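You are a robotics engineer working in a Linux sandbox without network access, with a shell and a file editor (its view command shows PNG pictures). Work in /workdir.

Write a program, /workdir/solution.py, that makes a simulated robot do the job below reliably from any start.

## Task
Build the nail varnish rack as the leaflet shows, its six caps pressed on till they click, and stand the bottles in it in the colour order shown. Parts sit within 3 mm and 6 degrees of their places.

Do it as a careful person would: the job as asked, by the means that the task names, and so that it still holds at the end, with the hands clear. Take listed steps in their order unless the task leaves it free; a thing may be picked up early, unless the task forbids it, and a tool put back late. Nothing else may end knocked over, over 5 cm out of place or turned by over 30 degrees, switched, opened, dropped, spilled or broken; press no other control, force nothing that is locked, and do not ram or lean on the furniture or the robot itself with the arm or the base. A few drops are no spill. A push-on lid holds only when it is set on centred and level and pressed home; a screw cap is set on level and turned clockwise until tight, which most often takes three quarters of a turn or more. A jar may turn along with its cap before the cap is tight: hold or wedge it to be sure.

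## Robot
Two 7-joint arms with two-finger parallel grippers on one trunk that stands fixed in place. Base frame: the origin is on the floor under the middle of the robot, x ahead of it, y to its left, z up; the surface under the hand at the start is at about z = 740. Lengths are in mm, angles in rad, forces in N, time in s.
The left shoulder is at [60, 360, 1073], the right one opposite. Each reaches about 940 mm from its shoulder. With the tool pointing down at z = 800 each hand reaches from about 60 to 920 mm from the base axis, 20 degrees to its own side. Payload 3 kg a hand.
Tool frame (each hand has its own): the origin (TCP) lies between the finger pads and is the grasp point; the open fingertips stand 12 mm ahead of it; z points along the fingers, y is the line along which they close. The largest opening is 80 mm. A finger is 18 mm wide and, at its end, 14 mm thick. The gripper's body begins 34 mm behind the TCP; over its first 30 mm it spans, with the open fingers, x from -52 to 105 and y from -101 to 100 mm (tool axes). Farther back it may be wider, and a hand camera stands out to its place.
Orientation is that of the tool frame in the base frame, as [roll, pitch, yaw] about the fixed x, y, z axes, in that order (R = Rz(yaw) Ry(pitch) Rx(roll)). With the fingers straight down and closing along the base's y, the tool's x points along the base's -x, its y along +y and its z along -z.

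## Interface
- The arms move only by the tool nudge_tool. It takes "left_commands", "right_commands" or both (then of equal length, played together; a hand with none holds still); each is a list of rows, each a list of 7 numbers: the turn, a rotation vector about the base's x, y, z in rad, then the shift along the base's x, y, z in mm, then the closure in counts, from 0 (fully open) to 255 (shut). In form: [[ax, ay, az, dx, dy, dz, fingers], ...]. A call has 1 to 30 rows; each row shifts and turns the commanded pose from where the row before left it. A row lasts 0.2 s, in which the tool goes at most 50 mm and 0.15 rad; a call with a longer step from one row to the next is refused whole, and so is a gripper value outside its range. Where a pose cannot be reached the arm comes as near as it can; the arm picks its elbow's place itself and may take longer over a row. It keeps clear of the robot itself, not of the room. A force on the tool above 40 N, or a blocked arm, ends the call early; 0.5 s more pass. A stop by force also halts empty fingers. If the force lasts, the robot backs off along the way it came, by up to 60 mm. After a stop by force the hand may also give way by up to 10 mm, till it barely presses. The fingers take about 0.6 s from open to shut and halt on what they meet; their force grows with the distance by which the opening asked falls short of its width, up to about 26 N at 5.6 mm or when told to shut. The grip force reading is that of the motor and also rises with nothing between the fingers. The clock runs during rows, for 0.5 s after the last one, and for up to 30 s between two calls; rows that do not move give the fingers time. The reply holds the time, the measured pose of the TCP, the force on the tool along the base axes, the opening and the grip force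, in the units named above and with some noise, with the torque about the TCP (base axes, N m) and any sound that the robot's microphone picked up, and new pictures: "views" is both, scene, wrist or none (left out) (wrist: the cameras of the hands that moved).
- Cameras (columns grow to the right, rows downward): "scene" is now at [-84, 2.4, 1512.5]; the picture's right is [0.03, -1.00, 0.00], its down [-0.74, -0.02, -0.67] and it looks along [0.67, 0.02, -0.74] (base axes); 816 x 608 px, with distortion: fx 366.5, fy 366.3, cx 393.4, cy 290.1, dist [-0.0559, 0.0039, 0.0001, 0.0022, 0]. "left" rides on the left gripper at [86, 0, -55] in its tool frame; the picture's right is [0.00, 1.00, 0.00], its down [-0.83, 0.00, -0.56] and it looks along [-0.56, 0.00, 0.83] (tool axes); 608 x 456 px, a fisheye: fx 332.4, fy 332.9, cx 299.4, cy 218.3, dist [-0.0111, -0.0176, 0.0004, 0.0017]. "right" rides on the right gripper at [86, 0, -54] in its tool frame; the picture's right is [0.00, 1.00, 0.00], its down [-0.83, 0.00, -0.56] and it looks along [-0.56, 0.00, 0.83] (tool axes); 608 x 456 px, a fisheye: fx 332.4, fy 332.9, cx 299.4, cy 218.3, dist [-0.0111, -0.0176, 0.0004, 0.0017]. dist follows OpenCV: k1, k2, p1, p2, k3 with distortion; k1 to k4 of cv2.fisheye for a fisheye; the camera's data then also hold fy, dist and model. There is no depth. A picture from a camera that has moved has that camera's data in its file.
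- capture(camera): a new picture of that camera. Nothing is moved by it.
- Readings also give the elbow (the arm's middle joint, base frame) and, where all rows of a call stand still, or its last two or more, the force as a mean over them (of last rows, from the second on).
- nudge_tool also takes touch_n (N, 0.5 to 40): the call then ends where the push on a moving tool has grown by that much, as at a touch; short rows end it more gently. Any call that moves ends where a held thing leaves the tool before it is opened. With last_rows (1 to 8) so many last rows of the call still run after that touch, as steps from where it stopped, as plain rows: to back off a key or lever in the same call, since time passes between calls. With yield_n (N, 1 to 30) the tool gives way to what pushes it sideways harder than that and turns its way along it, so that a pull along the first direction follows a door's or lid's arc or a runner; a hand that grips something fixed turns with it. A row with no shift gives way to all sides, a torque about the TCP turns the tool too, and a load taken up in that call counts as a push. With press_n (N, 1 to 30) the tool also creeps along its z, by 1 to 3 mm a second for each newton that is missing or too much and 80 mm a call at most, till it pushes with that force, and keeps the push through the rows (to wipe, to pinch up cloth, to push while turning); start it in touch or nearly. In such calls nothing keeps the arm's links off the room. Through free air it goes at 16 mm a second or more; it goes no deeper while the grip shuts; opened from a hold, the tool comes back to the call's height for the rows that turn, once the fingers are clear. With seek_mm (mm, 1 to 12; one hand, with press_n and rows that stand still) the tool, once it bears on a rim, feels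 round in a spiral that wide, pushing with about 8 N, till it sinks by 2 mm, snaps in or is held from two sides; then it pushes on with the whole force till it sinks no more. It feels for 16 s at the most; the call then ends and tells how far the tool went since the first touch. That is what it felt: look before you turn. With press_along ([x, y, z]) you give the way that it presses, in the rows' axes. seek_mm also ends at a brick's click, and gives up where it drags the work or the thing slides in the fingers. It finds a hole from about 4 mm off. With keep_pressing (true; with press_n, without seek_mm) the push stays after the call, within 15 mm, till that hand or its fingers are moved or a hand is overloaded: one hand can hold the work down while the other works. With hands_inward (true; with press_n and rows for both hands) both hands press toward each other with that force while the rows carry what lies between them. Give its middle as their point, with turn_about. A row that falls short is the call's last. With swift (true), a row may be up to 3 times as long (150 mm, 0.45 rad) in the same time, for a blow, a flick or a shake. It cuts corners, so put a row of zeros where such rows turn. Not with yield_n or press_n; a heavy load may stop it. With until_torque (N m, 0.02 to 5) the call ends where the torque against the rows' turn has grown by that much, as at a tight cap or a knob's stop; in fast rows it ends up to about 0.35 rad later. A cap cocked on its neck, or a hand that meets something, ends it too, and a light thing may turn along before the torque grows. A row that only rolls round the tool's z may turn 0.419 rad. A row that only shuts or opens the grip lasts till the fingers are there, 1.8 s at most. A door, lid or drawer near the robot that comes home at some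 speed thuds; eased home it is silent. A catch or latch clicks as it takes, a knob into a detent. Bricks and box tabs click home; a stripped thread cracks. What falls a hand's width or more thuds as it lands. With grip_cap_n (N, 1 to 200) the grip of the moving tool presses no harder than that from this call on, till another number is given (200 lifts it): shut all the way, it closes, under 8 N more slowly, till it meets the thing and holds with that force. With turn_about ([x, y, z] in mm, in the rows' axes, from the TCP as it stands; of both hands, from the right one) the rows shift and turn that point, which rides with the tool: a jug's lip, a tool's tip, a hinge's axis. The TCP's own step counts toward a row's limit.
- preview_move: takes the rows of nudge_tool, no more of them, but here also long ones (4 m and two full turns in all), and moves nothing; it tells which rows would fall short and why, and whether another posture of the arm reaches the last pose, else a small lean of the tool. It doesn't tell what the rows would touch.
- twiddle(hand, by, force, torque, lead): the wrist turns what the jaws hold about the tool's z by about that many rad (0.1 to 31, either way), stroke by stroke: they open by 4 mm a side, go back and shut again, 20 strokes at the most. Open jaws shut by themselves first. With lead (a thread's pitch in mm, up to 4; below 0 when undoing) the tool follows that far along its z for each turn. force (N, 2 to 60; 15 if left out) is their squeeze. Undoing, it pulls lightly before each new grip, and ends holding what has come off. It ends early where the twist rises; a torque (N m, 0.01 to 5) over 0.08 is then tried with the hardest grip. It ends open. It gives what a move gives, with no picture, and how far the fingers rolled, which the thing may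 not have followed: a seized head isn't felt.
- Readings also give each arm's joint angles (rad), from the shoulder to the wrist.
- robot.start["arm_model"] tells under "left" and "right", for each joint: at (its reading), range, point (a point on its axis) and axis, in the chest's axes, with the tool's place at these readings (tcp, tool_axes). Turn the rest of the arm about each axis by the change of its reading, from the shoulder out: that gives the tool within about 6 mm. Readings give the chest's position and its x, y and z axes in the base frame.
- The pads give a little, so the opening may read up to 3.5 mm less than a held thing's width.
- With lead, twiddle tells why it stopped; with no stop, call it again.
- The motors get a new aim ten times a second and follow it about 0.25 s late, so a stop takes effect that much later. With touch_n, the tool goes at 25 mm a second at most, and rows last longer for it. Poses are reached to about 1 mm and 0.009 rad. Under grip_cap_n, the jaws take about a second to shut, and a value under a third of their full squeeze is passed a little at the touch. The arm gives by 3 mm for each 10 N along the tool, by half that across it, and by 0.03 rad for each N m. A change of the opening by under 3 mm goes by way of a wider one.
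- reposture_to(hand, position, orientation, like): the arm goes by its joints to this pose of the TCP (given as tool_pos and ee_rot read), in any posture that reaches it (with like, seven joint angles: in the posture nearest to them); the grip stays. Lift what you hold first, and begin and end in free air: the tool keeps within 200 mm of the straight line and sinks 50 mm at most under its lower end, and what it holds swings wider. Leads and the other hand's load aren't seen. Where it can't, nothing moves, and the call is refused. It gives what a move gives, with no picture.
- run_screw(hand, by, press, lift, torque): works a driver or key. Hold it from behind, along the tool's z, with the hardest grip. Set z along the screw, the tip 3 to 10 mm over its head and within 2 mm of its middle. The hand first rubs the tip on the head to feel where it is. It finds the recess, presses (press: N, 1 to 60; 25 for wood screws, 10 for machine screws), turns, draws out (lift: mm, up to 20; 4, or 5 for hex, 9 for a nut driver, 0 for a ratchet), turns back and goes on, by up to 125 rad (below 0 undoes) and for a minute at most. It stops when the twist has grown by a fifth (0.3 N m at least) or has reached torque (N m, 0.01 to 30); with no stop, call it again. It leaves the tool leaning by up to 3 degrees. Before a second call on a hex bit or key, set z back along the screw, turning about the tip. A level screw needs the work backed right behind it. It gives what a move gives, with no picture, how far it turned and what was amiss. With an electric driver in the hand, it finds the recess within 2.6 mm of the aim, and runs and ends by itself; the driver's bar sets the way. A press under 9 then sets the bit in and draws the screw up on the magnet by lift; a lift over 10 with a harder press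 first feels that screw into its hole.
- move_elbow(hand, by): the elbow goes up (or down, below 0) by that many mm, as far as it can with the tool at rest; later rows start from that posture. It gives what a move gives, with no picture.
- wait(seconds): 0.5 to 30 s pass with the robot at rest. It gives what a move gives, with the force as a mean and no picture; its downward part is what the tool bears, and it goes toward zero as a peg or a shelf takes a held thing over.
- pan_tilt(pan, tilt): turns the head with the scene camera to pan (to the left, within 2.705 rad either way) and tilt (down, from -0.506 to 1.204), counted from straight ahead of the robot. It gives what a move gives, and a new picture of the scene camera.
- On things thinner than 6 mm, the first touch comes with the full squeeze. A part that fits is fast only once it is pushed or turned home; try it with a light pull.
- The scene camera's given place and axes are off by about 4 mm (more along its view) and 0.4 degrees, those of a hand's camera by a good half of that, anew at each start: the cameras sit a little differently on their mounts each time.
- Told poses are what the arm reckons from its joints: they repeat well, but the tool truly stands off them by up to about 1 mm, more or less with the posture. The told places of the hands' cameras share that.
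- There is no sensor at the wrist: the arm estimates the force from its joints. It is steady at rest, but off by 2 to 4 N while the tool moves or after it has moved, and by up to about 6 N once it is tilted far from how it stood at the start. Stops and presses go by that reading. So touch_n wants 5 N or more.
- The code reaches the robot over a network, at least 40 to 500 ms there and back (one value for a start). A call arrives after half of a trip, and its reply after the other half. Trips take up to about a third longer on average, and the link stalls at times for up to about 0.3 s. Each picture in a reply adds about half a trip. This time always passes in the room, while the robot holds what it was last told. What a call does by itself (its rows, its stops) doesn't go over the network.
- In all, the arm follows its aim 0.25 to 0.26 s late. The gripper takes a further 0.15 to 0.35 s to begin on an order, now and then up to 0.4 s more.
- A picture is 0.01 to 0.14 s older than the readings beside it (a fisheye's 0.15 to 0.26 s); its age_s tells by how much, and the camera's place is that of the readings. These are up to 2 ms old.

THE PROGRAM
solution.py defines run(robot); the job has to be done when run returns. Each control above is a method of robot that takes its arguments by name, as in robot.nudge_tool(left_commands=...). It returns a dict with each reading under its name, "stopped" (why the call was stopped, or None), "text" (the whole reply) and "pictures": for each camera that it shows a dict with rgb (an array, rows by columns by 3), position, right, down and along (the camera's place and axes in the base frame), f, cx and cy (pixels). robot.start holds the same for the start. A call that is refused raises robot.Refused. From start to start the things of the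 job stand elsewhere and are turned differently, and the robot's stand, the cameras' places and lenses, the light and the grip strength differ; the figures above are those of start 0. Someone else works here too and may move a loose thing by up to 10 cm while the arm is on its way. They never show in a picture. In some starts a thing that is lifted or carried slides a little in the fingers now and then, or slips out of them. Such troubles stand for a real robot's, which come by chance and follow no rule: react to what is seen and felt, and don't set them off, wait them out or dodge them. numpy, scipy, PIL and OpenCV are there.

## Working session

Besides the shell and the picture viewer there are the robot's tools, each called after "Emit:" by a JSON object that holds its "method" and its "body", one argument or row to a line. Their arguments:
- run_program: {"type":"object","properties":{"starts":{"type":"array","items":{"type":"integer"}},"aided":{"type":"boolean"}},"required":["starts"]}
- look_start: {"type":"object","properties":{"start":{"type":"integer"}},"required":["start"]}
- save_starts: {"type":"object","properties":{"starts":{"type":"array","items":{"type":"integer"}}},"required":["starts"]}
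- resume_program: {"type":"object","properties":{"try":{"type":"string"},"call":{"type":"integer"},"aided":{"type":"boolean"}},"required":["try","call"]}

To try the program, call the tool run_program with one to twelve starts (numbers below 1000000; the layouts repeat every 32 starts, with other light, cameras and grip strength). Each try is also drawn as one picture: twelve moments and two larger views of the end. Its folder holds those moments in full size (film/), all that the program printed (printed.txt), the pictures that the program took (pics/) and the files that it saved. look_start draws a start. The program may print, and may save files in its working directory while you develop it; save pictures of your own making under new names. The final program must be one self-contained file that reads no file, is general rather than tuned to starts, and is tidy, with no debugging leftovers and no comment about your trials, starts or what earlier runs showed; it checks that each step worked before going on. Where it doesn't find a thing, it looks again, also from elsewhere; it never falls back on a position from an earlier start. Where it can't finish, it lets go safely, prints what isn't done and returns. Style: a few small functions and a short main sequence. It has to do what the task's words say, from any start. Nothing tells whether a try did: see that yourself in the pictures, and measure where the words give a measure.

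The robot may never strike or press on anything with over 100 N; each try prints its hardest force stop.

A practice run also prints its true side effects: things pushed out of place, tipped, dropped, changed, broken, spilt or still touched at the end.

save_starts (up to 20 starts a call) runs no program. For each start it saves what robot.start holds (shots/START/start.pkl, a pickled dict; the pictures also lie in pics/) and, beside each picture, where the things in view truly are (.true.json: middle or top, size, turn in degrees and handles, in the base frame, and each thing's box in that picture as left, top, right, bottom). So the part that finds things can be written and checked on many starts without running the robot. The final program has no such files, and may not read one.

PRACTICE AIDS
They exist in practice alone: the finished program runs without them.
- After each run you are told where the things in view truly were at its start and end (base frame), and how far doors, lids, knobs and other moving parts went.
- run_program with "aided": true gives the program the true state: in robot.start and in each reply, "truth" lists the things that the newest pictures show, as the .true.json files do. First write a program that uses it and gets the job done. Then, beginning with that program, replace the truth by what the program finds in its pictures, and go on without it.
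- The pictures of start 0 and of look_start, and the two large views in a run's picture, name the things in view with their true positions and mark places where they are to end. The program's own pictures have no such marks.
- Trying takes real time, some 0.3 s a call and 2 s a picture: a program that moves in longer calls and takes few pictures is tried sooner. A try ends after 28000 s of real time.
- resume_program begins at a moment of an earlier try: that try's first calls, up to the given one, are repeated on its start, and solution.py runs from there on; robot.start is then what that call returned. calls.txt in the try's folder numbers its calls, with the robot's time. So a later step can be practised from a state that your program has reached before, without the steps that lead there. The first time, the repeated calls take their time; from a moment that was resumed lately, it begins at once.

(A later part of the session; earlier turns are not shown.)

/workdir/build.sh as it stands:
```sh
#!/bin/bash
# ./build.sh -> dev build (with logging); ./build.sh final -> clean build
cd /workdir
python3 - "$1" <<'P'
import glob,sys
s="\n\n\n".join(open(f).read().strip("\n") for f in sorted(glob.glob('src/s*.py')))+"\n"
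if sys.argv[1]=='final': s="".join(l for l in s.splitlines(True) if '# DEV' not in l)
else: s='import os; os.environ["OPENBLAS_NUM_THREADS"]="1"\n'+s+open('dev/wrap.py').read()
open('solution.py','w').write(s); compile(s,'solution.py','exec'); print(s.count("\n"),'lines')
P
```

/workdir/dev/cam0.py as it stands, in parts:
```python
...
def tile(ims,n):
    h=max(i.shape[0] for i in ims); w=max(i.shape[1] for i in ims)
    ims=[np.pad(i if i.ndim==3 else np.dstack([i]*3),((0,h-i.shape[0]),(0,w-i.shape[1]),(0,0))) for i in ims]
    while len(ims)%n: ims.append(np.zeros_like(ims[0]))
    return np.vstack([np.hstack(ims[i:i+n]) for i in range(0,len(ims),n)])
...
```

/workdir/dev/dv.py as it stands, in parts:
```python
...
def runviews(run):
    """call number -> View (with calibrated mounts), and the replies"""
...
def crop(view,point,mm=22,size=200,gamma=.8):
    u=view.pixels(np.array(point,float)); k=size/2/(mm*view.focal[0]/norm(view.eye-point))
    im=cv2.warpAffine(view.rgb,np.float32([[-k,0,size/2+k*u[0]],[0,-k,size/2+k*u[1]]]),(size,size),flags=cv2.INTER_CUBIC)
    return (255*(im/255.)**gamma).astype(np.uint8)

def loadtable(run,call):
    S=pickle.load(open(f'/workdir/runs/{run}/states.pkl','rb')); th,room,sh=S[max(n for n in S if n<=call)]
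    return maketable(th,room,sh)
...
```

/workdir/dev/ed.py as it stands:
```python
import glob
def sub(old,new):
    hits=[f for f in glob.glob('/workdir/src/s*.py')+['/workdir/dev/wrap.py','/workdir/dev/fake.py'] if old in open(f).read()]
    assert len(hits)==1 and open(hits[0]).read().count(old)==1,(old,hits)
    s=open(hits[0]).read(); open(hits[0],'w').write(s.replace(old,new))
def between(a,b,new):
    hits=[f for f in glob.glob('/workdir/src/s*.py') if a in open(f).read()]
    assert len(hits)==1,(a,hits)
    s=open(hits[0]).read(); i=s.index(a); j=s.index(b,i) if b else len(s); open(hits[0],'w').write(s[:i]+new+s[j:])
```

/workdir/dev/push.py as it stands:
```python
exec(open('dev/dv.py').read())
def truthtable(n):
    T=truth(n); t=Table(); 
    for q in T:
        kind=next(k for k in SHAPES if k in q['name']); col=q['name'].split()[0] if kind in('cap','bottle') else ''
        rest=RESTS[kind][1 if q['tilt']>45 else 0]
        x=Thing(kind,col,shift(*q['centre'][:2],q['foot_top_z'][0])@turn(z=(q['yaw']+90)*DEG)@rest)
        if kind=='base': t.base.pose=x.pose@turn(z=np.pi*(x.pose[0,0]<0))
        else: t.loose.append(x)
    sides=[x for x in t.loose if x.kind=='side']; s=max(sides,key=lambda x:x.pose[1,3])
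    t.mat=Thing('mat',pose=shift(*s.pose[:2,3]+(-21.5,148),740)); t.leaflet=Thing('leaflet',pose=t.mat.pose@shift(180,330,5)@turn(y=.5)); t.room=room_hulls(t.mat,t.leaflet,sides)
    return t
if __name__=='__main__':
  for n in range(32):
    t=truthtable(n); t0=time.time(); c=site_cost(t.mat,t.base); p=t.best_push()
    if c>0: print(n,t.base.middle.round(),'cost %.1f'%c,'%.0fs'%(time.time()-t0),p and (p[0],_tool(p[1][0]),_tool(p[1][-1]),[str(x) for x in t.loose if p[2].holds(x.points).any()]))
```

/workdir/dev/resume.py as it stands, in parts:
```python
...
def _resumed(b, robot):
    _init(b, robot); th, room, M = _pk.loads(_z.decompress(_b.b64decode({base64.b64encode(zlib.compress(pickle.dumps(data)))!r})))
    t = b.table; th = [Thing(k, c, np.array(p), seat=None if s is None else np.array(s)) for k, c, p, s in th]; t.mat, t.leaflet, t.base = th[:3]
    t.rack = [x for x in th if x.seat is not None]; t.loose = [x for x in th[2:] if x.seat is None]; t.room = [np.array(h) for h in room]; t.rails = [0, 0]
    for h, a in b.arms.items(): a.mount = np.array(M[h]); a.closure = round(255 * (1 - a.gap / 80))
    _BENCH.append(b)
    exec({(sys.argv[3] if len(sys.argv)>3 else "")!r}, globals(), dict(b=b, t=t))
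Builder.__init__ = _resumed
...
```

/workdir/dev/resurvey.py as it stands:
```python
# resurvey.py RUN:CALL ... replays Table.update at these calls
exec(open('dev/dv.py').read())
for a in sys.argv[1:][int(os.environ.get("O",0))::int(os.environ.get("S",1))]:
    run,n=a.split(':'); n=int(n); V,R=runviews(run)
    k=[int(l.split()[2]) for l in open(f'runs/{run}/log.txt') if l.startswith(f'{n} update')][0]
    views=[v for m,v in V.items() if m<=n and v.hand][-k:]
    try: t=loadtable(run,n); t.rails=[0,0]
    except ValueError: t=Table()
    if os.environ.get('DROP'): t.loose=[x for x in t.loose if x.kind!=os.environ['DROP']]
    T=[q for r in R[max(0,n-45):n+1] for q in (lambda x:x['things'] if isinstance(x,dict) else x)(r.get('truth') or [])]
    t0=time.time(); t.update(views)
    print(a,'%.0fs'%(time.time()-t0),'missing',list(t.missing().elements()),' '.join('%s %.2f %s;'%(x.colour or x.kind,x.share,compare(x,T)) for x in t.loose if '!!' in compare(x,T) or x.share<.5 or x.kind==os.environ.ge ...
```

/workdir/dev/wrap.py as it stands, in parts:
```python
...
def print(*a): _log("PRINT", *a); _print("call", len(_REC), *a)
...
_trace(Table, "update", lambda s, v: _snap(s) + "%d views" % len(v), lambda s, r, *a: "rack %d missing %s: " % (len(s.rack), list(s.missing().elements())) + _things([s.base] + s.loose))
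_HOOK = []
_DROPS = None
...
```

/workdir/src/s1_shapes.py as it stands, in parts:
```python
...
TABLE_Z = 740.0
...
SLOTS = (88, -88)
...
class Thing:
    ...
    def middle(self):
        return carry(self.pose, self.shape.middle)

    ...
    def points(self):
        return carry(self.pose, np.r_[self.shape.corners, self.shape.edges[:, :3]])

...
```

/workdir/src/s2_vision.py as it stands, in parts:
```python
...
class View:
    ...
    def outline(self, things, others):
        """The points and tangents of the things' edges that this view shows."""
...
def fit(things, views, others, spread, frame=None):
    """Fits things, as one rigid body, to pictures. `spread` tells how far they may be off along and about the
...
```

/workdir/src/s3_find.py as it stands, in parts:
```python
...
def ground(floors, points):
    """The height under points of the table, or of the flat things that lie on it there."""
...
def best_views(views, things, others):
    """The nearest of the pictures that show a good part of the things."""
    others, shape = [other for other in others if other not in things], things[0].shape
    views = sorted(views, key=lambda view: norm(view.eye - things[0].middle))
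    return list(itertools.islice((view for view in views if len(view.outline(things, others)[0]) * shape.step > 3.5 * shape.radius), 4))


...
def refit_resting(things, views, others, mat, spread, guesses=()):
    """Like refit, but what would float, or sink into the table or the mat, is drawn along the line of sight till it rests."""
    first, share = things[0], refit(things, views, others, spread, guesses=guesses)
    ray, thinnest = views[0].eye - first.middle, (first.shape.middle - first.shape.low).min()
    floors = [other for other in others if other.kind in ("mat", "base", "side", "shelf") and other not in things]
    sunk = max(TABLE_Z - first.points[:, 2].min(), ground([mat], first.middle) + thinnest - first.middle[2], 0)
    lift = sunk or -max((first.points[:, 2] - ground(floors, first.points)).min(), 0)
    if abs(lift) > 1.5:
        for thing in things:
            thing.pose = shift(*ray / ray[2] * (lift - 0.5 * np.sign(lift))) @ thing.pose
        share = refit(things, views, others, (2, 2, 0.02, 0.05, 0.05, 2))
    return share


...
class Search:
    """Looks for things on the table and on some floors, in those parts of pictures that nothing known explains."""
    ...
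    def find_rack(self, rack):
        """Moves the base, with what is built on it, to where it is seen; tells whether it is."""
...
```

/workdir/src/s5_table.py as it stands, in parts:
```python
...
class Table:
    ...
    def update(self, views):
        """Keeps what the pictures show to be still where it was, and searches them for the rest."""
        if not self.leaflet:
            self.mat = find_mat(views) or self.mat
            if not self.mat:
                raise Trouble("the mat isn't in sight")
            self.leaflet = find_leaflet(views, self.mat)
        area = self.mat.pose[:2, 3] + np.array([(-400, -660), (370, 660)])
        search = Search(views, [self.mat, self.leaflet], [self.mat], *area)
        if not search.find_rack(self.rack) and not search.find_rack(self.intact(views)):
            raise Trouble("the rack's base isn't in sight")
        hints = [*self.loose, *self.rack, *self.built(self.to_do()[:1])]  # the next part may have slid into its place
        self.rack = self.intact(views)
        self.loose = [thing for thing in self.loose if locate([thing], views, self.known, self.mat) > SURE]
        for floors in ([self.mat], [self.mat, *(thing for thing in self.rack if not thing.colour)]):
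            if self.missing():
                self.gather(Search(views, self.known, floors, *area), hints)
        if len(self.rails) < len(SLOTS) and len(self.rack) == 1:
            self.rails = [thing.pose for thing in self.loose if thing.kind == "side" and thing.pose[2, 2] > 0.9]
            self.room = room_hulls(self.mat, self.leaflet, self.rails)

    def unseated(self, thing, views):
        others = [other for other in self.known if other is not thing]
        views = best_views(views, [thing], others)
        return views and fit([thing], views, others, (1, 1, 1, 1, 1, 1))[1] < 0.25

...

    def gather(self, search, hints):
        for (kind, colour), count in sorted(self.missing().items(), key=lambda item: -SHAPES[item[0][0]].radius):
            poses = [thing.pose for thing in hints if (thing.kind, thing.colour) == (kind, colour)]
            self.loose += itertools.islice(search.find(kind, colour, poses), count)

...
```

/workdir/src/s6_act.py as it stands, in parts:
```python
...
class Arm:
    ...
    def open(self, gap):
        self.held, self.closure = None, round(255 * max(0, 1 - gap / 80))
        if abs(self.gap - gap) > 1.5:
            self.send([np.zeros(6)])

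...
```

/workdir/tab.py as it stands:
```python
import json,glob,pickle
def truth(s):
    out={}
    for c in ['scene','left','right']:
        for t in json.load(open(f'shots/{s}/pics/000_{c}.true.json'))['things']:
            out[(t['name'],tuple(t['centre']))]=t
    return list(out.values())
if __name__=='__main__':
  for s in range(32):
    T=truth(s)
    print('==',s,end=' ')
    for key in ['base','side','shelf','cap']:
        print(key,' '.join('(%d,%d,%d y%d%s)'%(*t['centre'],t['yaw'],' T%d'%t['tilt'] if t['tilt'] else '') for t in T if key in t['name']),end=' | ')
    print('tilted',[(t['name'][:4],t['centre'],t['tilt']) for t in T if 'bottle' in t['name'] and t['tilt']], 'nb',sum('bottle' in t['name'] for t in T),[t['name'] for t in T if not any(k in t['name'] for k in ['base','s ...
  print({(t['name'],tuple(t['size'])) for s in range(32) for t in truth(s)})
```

Emit:
{"method": "resume_program", "body": {
  "try": "017_start169",
  "call": 600,
  "aided": true
}}

```text
start 169: the program ran to its end; ended at 1021 s after 0 calls; force stops 0; side effects: none; picture: runs/018_start169/film.png
truly, at the start (base frame, mm): rack base middle [688.0, 125.0, 757.0], turned -90.0 degrees; stepped rack side middle [688.0, -28.0, 798.0], turned -90.0 degrees; stepped rack side middle [688.0, -74.0, 798.0], turned -90.0 degrees; rack shelf middle [415.0, 398.0, 746.0], turned -87.0 degrees; red varnish bottle middle [413.0, 108.0, 778.0], turned 19.0 degrees; orange varnish bottle middle [797.0, -117.0, 784.0], turned 160.0 degrees; yellow varnish bottle middle [472.0, 66.0, 778.0], turned -52.0 degrees; rack shelf middle [634.0, 479.0, 752.0], turned -84.0 degrees; green varnish bottle middle [418.0, -89.0, 778.0], turned -121.0 degrees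; teal varnish bottle middle [571.0, -327.0, 778.0], turned 51.0 degrees; blue varnish bottle middle [828.0, -312.0, 778.0], turned -87.0 degrees; rack shelf middle [720.0, 385.0, 752.0], turned -90.0 degrees; purple varnish bottle middle [899.0, -216.0, 778.0], turned 136.0 degrees; pink varnish bottle middle [535.0, 59.0, 784.0], turned -18.0 degrees; white varnish bottle middle [833.0, 53.0, 778.0], turned 162.0 degrees; gold end cap middle [775.0, 592.0, 747.0], turned -173.0 degrees
truly, at the end (base frame, mm): rack base middle [688.0, 125.0, 757.0], turned -90.0 degrees; stepped rack side middle [689.0, 213.0, 808.0], turned -90.0 degrees; stepped rack side middle [689.0, 37.0, 808.0], turned -90.0 degrees; rack shelf middle [735.0, 124.0, 844.0], turned 90.0 degrees; red varnish bottle middle [413.0, 108.0, 778.0], turned 19.0 degrees; orange varnish bottle middle [797.0, -117.0, 784.0], turned 160.0 degrees; yellow varnish bottle middle [472.0, 66.0, 778.0], turned -52.0 degrees; rack shelf middle [643.0, 125.0, 788.0], turned 90.0 degrees; green varnish bottle middle [418.0, -89.0, 778.0], turned -121.0 degrees; teal varnish bottle middle [571.0, -327.0, 778.0], turned 51.0 degrees; blue varnish bottle middle [828.0, -312.0, 778.0], turned -87.0 degrees; rack shelf middle [688.0, 125.0, 816.0], turned -90.0 degrees; purple varnish bottle middle [899.0, -216.0, 778.0], turned 136.0 degrees; pink varnish bottle middle [535.0, 59.0, 784.0], turned -18.0 degrees; white varnish bottle middle [833.0, 53.0, 778.0], turned 162.0 degrees; gold end cap middle [643.0, 36.0, 804.0], turned 170.0 degrees
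call 0 
NameError: name 'arm' is not defined. Did you mean: 'Arm'?

real 0 cpu 1
```

```bash
cd /workdir && sed -i 's/globals(), dict(b=b, t=t))/dict(globals(), b=b, t=t))/' solution.py dev/resume.py && grep -c "dict(globals()" solution.py
```

```text
1
```

Emit:
{"method": "resume_program", "body": {
  "try": "017_start169",
  "call": 600,
  "aided": true
}}

```text
start 169: the program ran to its end; ended at 1096 s after 74 calls; force stops 0; side effects: none; picture: runs/019_start169/film.png
truly, at the start (base frame, mm): rack base middle [688.0, 125.0, 757.0], turned -90.0 degrees; stepped rack side middle [688.0, -28.0, 798.0], turned -90.0 degrees; stepped rack side middle [688.0, -74.0, 798.0], turned -90.0 degrees; rack shelf middle [415.0, 398.0, 746.0], turned -87.0 degrees; red varnish bottle middle [413.0, 108.0, 778.0], turned 19.0 degrees; orange varnish bottle middle [797.0, -117.0, 784.0], turned 160.0 degrees; yellow varnish bottle middle [472.0, 66.0, 778.0], turned -52.0 degrees; rack shelf middle [634.0, 479.0, 752.0], turned -84.0 degrees; green varnish bottle middle [418.0, -89.0, 778.0], turned -121.0 degrees; teal varnish bottle middle [571.0, -327.0, 778.0], turned 51.0 degrees; blue varnish bottle middle [828.0, -312.0, 778.0], turned -87.0 degrees; rack shelf middle [720.0, 385.0, 752.0], turned -90.0 degrees; purple varnish bottle middle [899.0, -216.0, 778.0], turned 136.0 degrees; pink varnish bottle middle [535.0, 59.0, 784.0], turned -18.0 degrees; white varnish bottle middle [833.0, 53.0, 778.0], turned 162.0 degrees; gold end cap middle [775.0, 592.0, 747.0], turned -173.0 degrees
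truly, at the end (base frame, mm): rack base middle [689.0, 125.0, 757.0], turned -90.0 degrees; stepped rack side middle [689.0, 213.0, 808.0], turned -90.0 degrees; stepped rack side middle [690.0, 37.0, 808.0], turned -90.0 degrees; rack shelf middle [736.0, 126.0, 845.0], turned 90.0 degrees; red varnish bottle middle [413.0, 108.0, 778.0], turned 19.0 degrees; orange varnish bottle middle [797.0, -117.0, 784.0], turned 160.0 degrees; yellow varnish bottle middle [472.0, 66.0, 778.0], turned -52.0 degrees; rack shelf middle [644.0, 125.0, 789.0], turned 90.0 degrees; green varnish bottle middle [418.0, -89.0, 778.0], turned -121.0 degrees; teal varnish bottle middle [571.0, -327.0, 778.0], turned 51.0 degrees; blue varnish bottle middle [828.0, -312.0, 778.0], turned -87.0 degrees; rack shelf middle [689.0, 126.0, 817.0], turned -90.0 degrees; purple varnish bottle middle [899.0, -216.0, 778.0], turned 136.0 degrees; pink varnish bottle middle [535.0, 59.0, 784.0], turned -18.0 degrees; white varnish bottle middle [833.0, 53.0, 778.0], turned 162.0 degrees; gold end cap middle [644.0, 37.0, 804.0], turned 170.0 degrees
 3.5 23.6] 14.8 []
free [642.5 37.2 859.8] [-0.3 0.0 -0.7] 26.9 []
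[[643.0, 36.0, 804.0]]
grip [642.5 36.4 810.6] [0.0 -0.3 0.7] 15.0 []
pull [642.3 36.6 811.8] [-0.7 -1.4 -0.1] 15.0 []
pull [642.7 36.6 814.3] [0.9 0.6 -2.6] 15.0 []
pull [642.4 36.9 815.9] [0.3 -0.2 -1.5] 15.0 []
pull [642.3 37.0 818.4] [0.8 -0.7 -1.8] 15.0 []
pull [642.4 37.3 820.9] [-0.6 0.5 -2.4] 15.0 []
pull [642.5 37.1 822.1] [-0.4 2.7 -5.1] 15.0 []
pull [642.8 37.6 824.7] [-1.0 2.1 -3.9] 15.0 ['heard: pop']
pull [643.3 37.8 826.5] [-0.3 2.1 -3.8] 15.0 []
push [642.7 37.3 825.1] [-0.8 3.9 -1.9] 15.0 []
push [642.6 36.5 823.4] [-1.0 3.1 -1.7] 15.0 []
push [642.6 36.6 821.7] [-2.6 1.7 -0.6] 15.0 []
push [642.3 36.7 818.2] [-0.6 -0.6 -0.6] 14.8 []
push [642.4 36.5 816.5] [-2.0 0.2 -2.3] 14.8 []
push [642.5 36.4 814.8] [-0.5 0.7 -0.2] 14.8 []
push [642.3 36.4 813.0] [0.7 -0.7 0.5] 14.8 []
push [642.9 36.5 811.5] [0.7 -1.8 1.5] 14.8 []
push [642.6 36.5 810.7] [-2.3 -0.5 2.6] 14.8 []
push [642.6 36.4 810.6] [-3.7 0.4 7.3] 14.8 []
push [642.6 36.4 810.6] [-3.9 -0.3 11.2] 14.8 []
push [642.7 36.2 810.6] [-5.0 2.2 14.1] 14.8 []
push [642.7 36.2 810.5] [-7.4 1.1 17.6] 14.8 []
push [642.8 36.2 810.5] [-9.0 1.5 21.8] 15.0 []
push [642.9 36.0 810.3] [-10.6 3.4 26.2] 15.0 []
free [642.5 37.1 857.6] [0.4 -1.1 0.7] 26.9 []
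[[643.0, 36.0, 804.0]]
grip [643.0 212.5 810.8] [-1.4 0.0 1.9] 14.6 []
pull [642.7 212.5 812.1] [-1.5 -0.3 -2.4] 14.6 []
pull [642.8 212.4 814.5] [-1.0 1.1 -3.2] 14.4 []
pull [643.0 212.7 816.5] [0.8 2.3 -3.3] 14.4 []
pull [643.0 212.6 817.8] [0.6 0.0 -2.7] 14.4 []
pull [643.0 212.5 820.5] [0.9 0.1 -3.7] 14.4 []
pull [642.8 212.5 822.3] [-2.1 -1.6 -4.1] 14.4 []
pull [642.9 212.4 824.3] [0.6 -0.9 -3.3] 14.6 []
push [642.9 212.6 822.1] [0.3 -0.5 -0.2] 14.4 []
push [643.4 212.5 821.5] [2.0 0.0 1.6] 14.6 []
push [643.7 212.5 821.1] [3.1 0.3 3.1] 14.6 []
push [643.3 213.1 817.0] [2.3 0.9 1.5] 14.6 []
push [643.4 213.1 814.8] [2.4 -0.4 -0.2] 14.6 []
push [642.8 213.1 812.9] [-0.9 -0.6 1.4] 14.4 []
push [642.7 213.1 811.2] [-1.6 -0.3 -0.5] 14.4 []
push [642.8 213.1 811.0] [-3.2 -0.4 4.0] 14.4 []
push [642.9 213.0 810.9] [-4.6 0.7 9.9] 14.4 []
push [643.0 212.9 810.9] [-7.5 1.3 14.8] 14.4 []
push [643.1 212.8 810.9] [-9.6 1.8 19.2] 14.4 []
push [643.1 212.7 810.8] [-10.3 2.8 21.3] 14.4 []
push [643.1 212.3 810.6] [-10.7 2.2 26.3] 14.4 []
free [642.5 212.5 859.3] [-0.5 0.4 2.1] 26.5 []
[[644.0, 37.0, 804.0]]
call 74 ^^^
  File "<string>", line 12, in <module>
Exception: done

real 79 cpu 1
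```

```bash
cd /workdir; cat > dev/t1.py <<'P'
exec(open('dev/dv.py').read())
run,n='016_start171',232; V,R=runviews(run); views=[v for m,v in V.items() if m<=n and v.hand][-8:]; t=loadtable(run,n)
for p in t.rack:
    o=[x for x in t.known if x is not p]; bv=best_views(views,[p],o); print(p,p.middle,len(bv),bv and fit([p],bv,o,(1,)*6)[1],fit([p],views,o,(1,)*6)[1],sum(len(v.outline([p],o)[0]) for v in views))
cv2.imwrite('pics/a.png',tile([crop(v,t.base.middle,170,400)[...,::-1] for v in views[1:3]+views[5:7]],4))
run,n='016_start167',379; V,R=runviews(run); views=[v for m,v in V.items() if m<=n and v.hand][-8:]; t=loadtable(run,n)
for p in t.rack:
    o=[x for x in t.known if x is not p]; bv=best_views(views,[p],o); print(p,len(bv),bv and round(fit([p],bv,o,(1,)*6)[1],2),round(fit([p],views,o,(1,)*6)[1],2),sum(len(v.outline([p],o)[0]) for v in views))
P
python3 dev/t1.py
```

```text
base [687.74 -77.27 755.46] 4 0.4648753884120212 0.4542644010913731 1019
side [686.73  10.72 806.47] 1 0.5146407736596672 0.5066322757086003 356
side [ 688.97 -165.26  806.46] 1 0.22590040193104058 0.3188310655176225 382
shelf [641.81 -77.86 787.07] 4 0.6680537781169003 0.6291209025280482 1733
shelf [687.87 -77.27 814.96] 4 0.3465580322959277 0.34347389683542523 1526
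base 4 0.43 0.43 1195
side 0 [] 0.61 208
side 0 [] 0.67 204
shelf 4 0.54 0.53 1052
shelf 4 0.71 0.61 1276
shelf 4 0.71 0.67 1129
gold cap 4 0.58 0.56 717
gold cap 3 0.59 0.59 554
gold cap 4 0.52 0.52 722
gold cap 4 0.62 0.62 543
gold cap 4 0.55 0.55 642
```

View /workdir/pics/a.png

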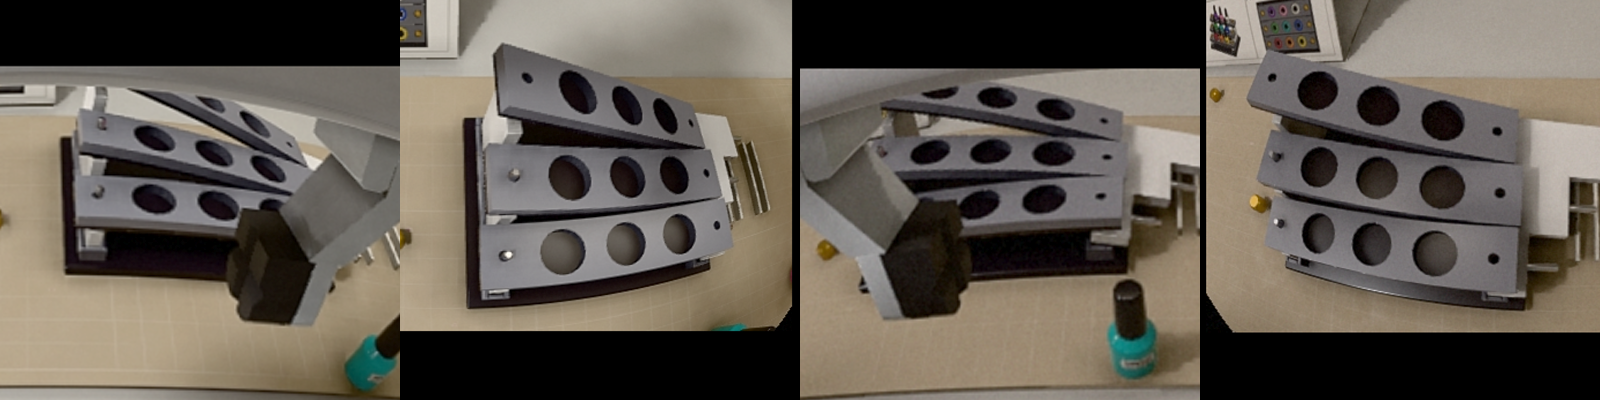

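```bash
cd /workdir && cat > /tmp/e.py <<'P'
exec(open('/workdir/dev/ed.py').read())
sub('''        search = Search(views, [self.mat, self.leaflet], [self.mat], *area)
        if not search.find_rack(self.rack) and not search.find_rack(self.intact(views)):
''','''        if not Search(views, [self.mat, self.leaflet], [self.mat], *area).find_rack(self.rack) and self.gone(self.base, views):
''')
between('    def unseated(','    def gather(','''    def gone(self, part, views):
        others = [other for other in self.known if other is not part]
        views = best_views(views, [part], others) if part.colour else views
        return views and fit([part], views, others, (1, 1, 1, 1, 1, 1))[1] < (0.25 if part.colour else 0.38)

    def intact(self, views):
        """What is left of the rack in the pictures. Shelves don't count without both sides; caps hold all of them."""
        capped = any(part.kind == "cap" for part in self.rack)
        rack = [part for part in self.rack if part is self.base or capped and not part.colour or not self.gone(part, views)]
        frame = [part for part in rack if part.kind in ("base", "side")]
        return rack if len(frame) > len(SLOTS) else frame

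''')
P
python3 /tmp/e.py; python3 dev/resurvey.py 016_start171:232 016_start162:$(awk '/ update [0-9]/{print $1}' runs/016_start162/log.txt | sed -n 3p) | cut -c1-500; ./build.sh
```

```text
016_start171:232 115s missing [('shelf', '')] pink 0.80 [ 4.5 -3.4 -6.5] tilt+0 !!!!; gold 0.48 at [468.  68. 746.]; side 0.47 [-17.7 -26.3 -57.3] yaw-179.6 tilt+85 !!!!;
016_start162:272 45s missing [] gold 0.49 at [541. 131. 752.]; gold 0.49 [ 0.5 -1.  -1.2] tilt+0;
1639 lines
```

```bash
cd /workdir && cat > /tmp/e.py <<'P'
exec(open('/workdir/dev/ed.py').read())
sub('''    sunk = max(TABLE_Z - first.points[:, 2].min(), ground([mat], first.middle) + thinnest - first.middle[2], 0)
    lift = sunk or -max((first.points[:, 2] - ground(floors, first.points)).min(), 0)
''','''    points, middle = first.points, first.middle
    sunk = max(ground([mat], points).min() - points[:, 2].min(), ground([mat], middle) + thinnest - middle[2], 0)
    lift = sunk or -max((points[:, 2] - ground(floors, points)).min(), 0)
''')
P
python3 /tmp/e.py; ./build.sh; sed -i 's/^_HOOK = \[\]/_HOOK = []\n_press = Builder.press_caps\ndef _always(b):\n    if not _HOOK: _HOOK.append(1); _log("POPPED" if any(a.heard_pop for a in b.arms.values()) else "no pop heard"); b.arms["left"].heard_pop = True\n    _press(b)\nBuilder.press_caps = _always/' dev/wrap.py; ./build.sh; python3 dev/fake.py 12 | tail -12 | cut -c1-140
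```

```text
1640 lines
1645 lines
228 hover [688.6 60.2 847.5]
233   hover left [688.6 60.2 859.2] tilt 0 yaw -0
235 hover [719.7 239.4 875.5]
241   hover left [719.7 239.4 887.2] tilt 0 yaw -0
243 hover [734.6 64.0 875.2]
248   hover left [734.6 64.0 887.2] tilt 0 yaw -30
250 transfer red bottle right SEAT cost 4.5 w18 [831.0 -238.0 796.4] tilt 10 yaw 15 -> [631.4 191.8 844.0] tilt 10 yaw 80
271 transfer orange bottle right SEAT cost 4.7 w18 [843.8 -58.6 796.9] tilt -20 yaw -165 -> [635.4 143.9 843.9] tilt -20 yaw -55
311 transfer green bottle left SEAT cost 8.1 w18 [902.0 91.9 797.0] tilt -30 yaw 165 -> [677.4 195.6 871.7] tilt -30 yaw -25
331 transfer teal bottle right SEAT cost 4.0 w18 [613.7 -371.9 797.0] tilt 10 yaw 0 -> [681.4 147.8 871.6] tilt 10 yaw 50
366 transfer purple bottle right SEAT cost 6.0 w18 [705.2 -331.5 796.9] tilt -30 yaw -0 -> [723.4 199.5 899.4] tilt -30 yaw -145
407 transfer white bottle right SEAT cost 4.0 w18 [783.8 -159.2 802.8] tilt 10 yaw 15 -> [731.5 103.8 899.3] tilt 10 yaw 50 791.600000000008
```

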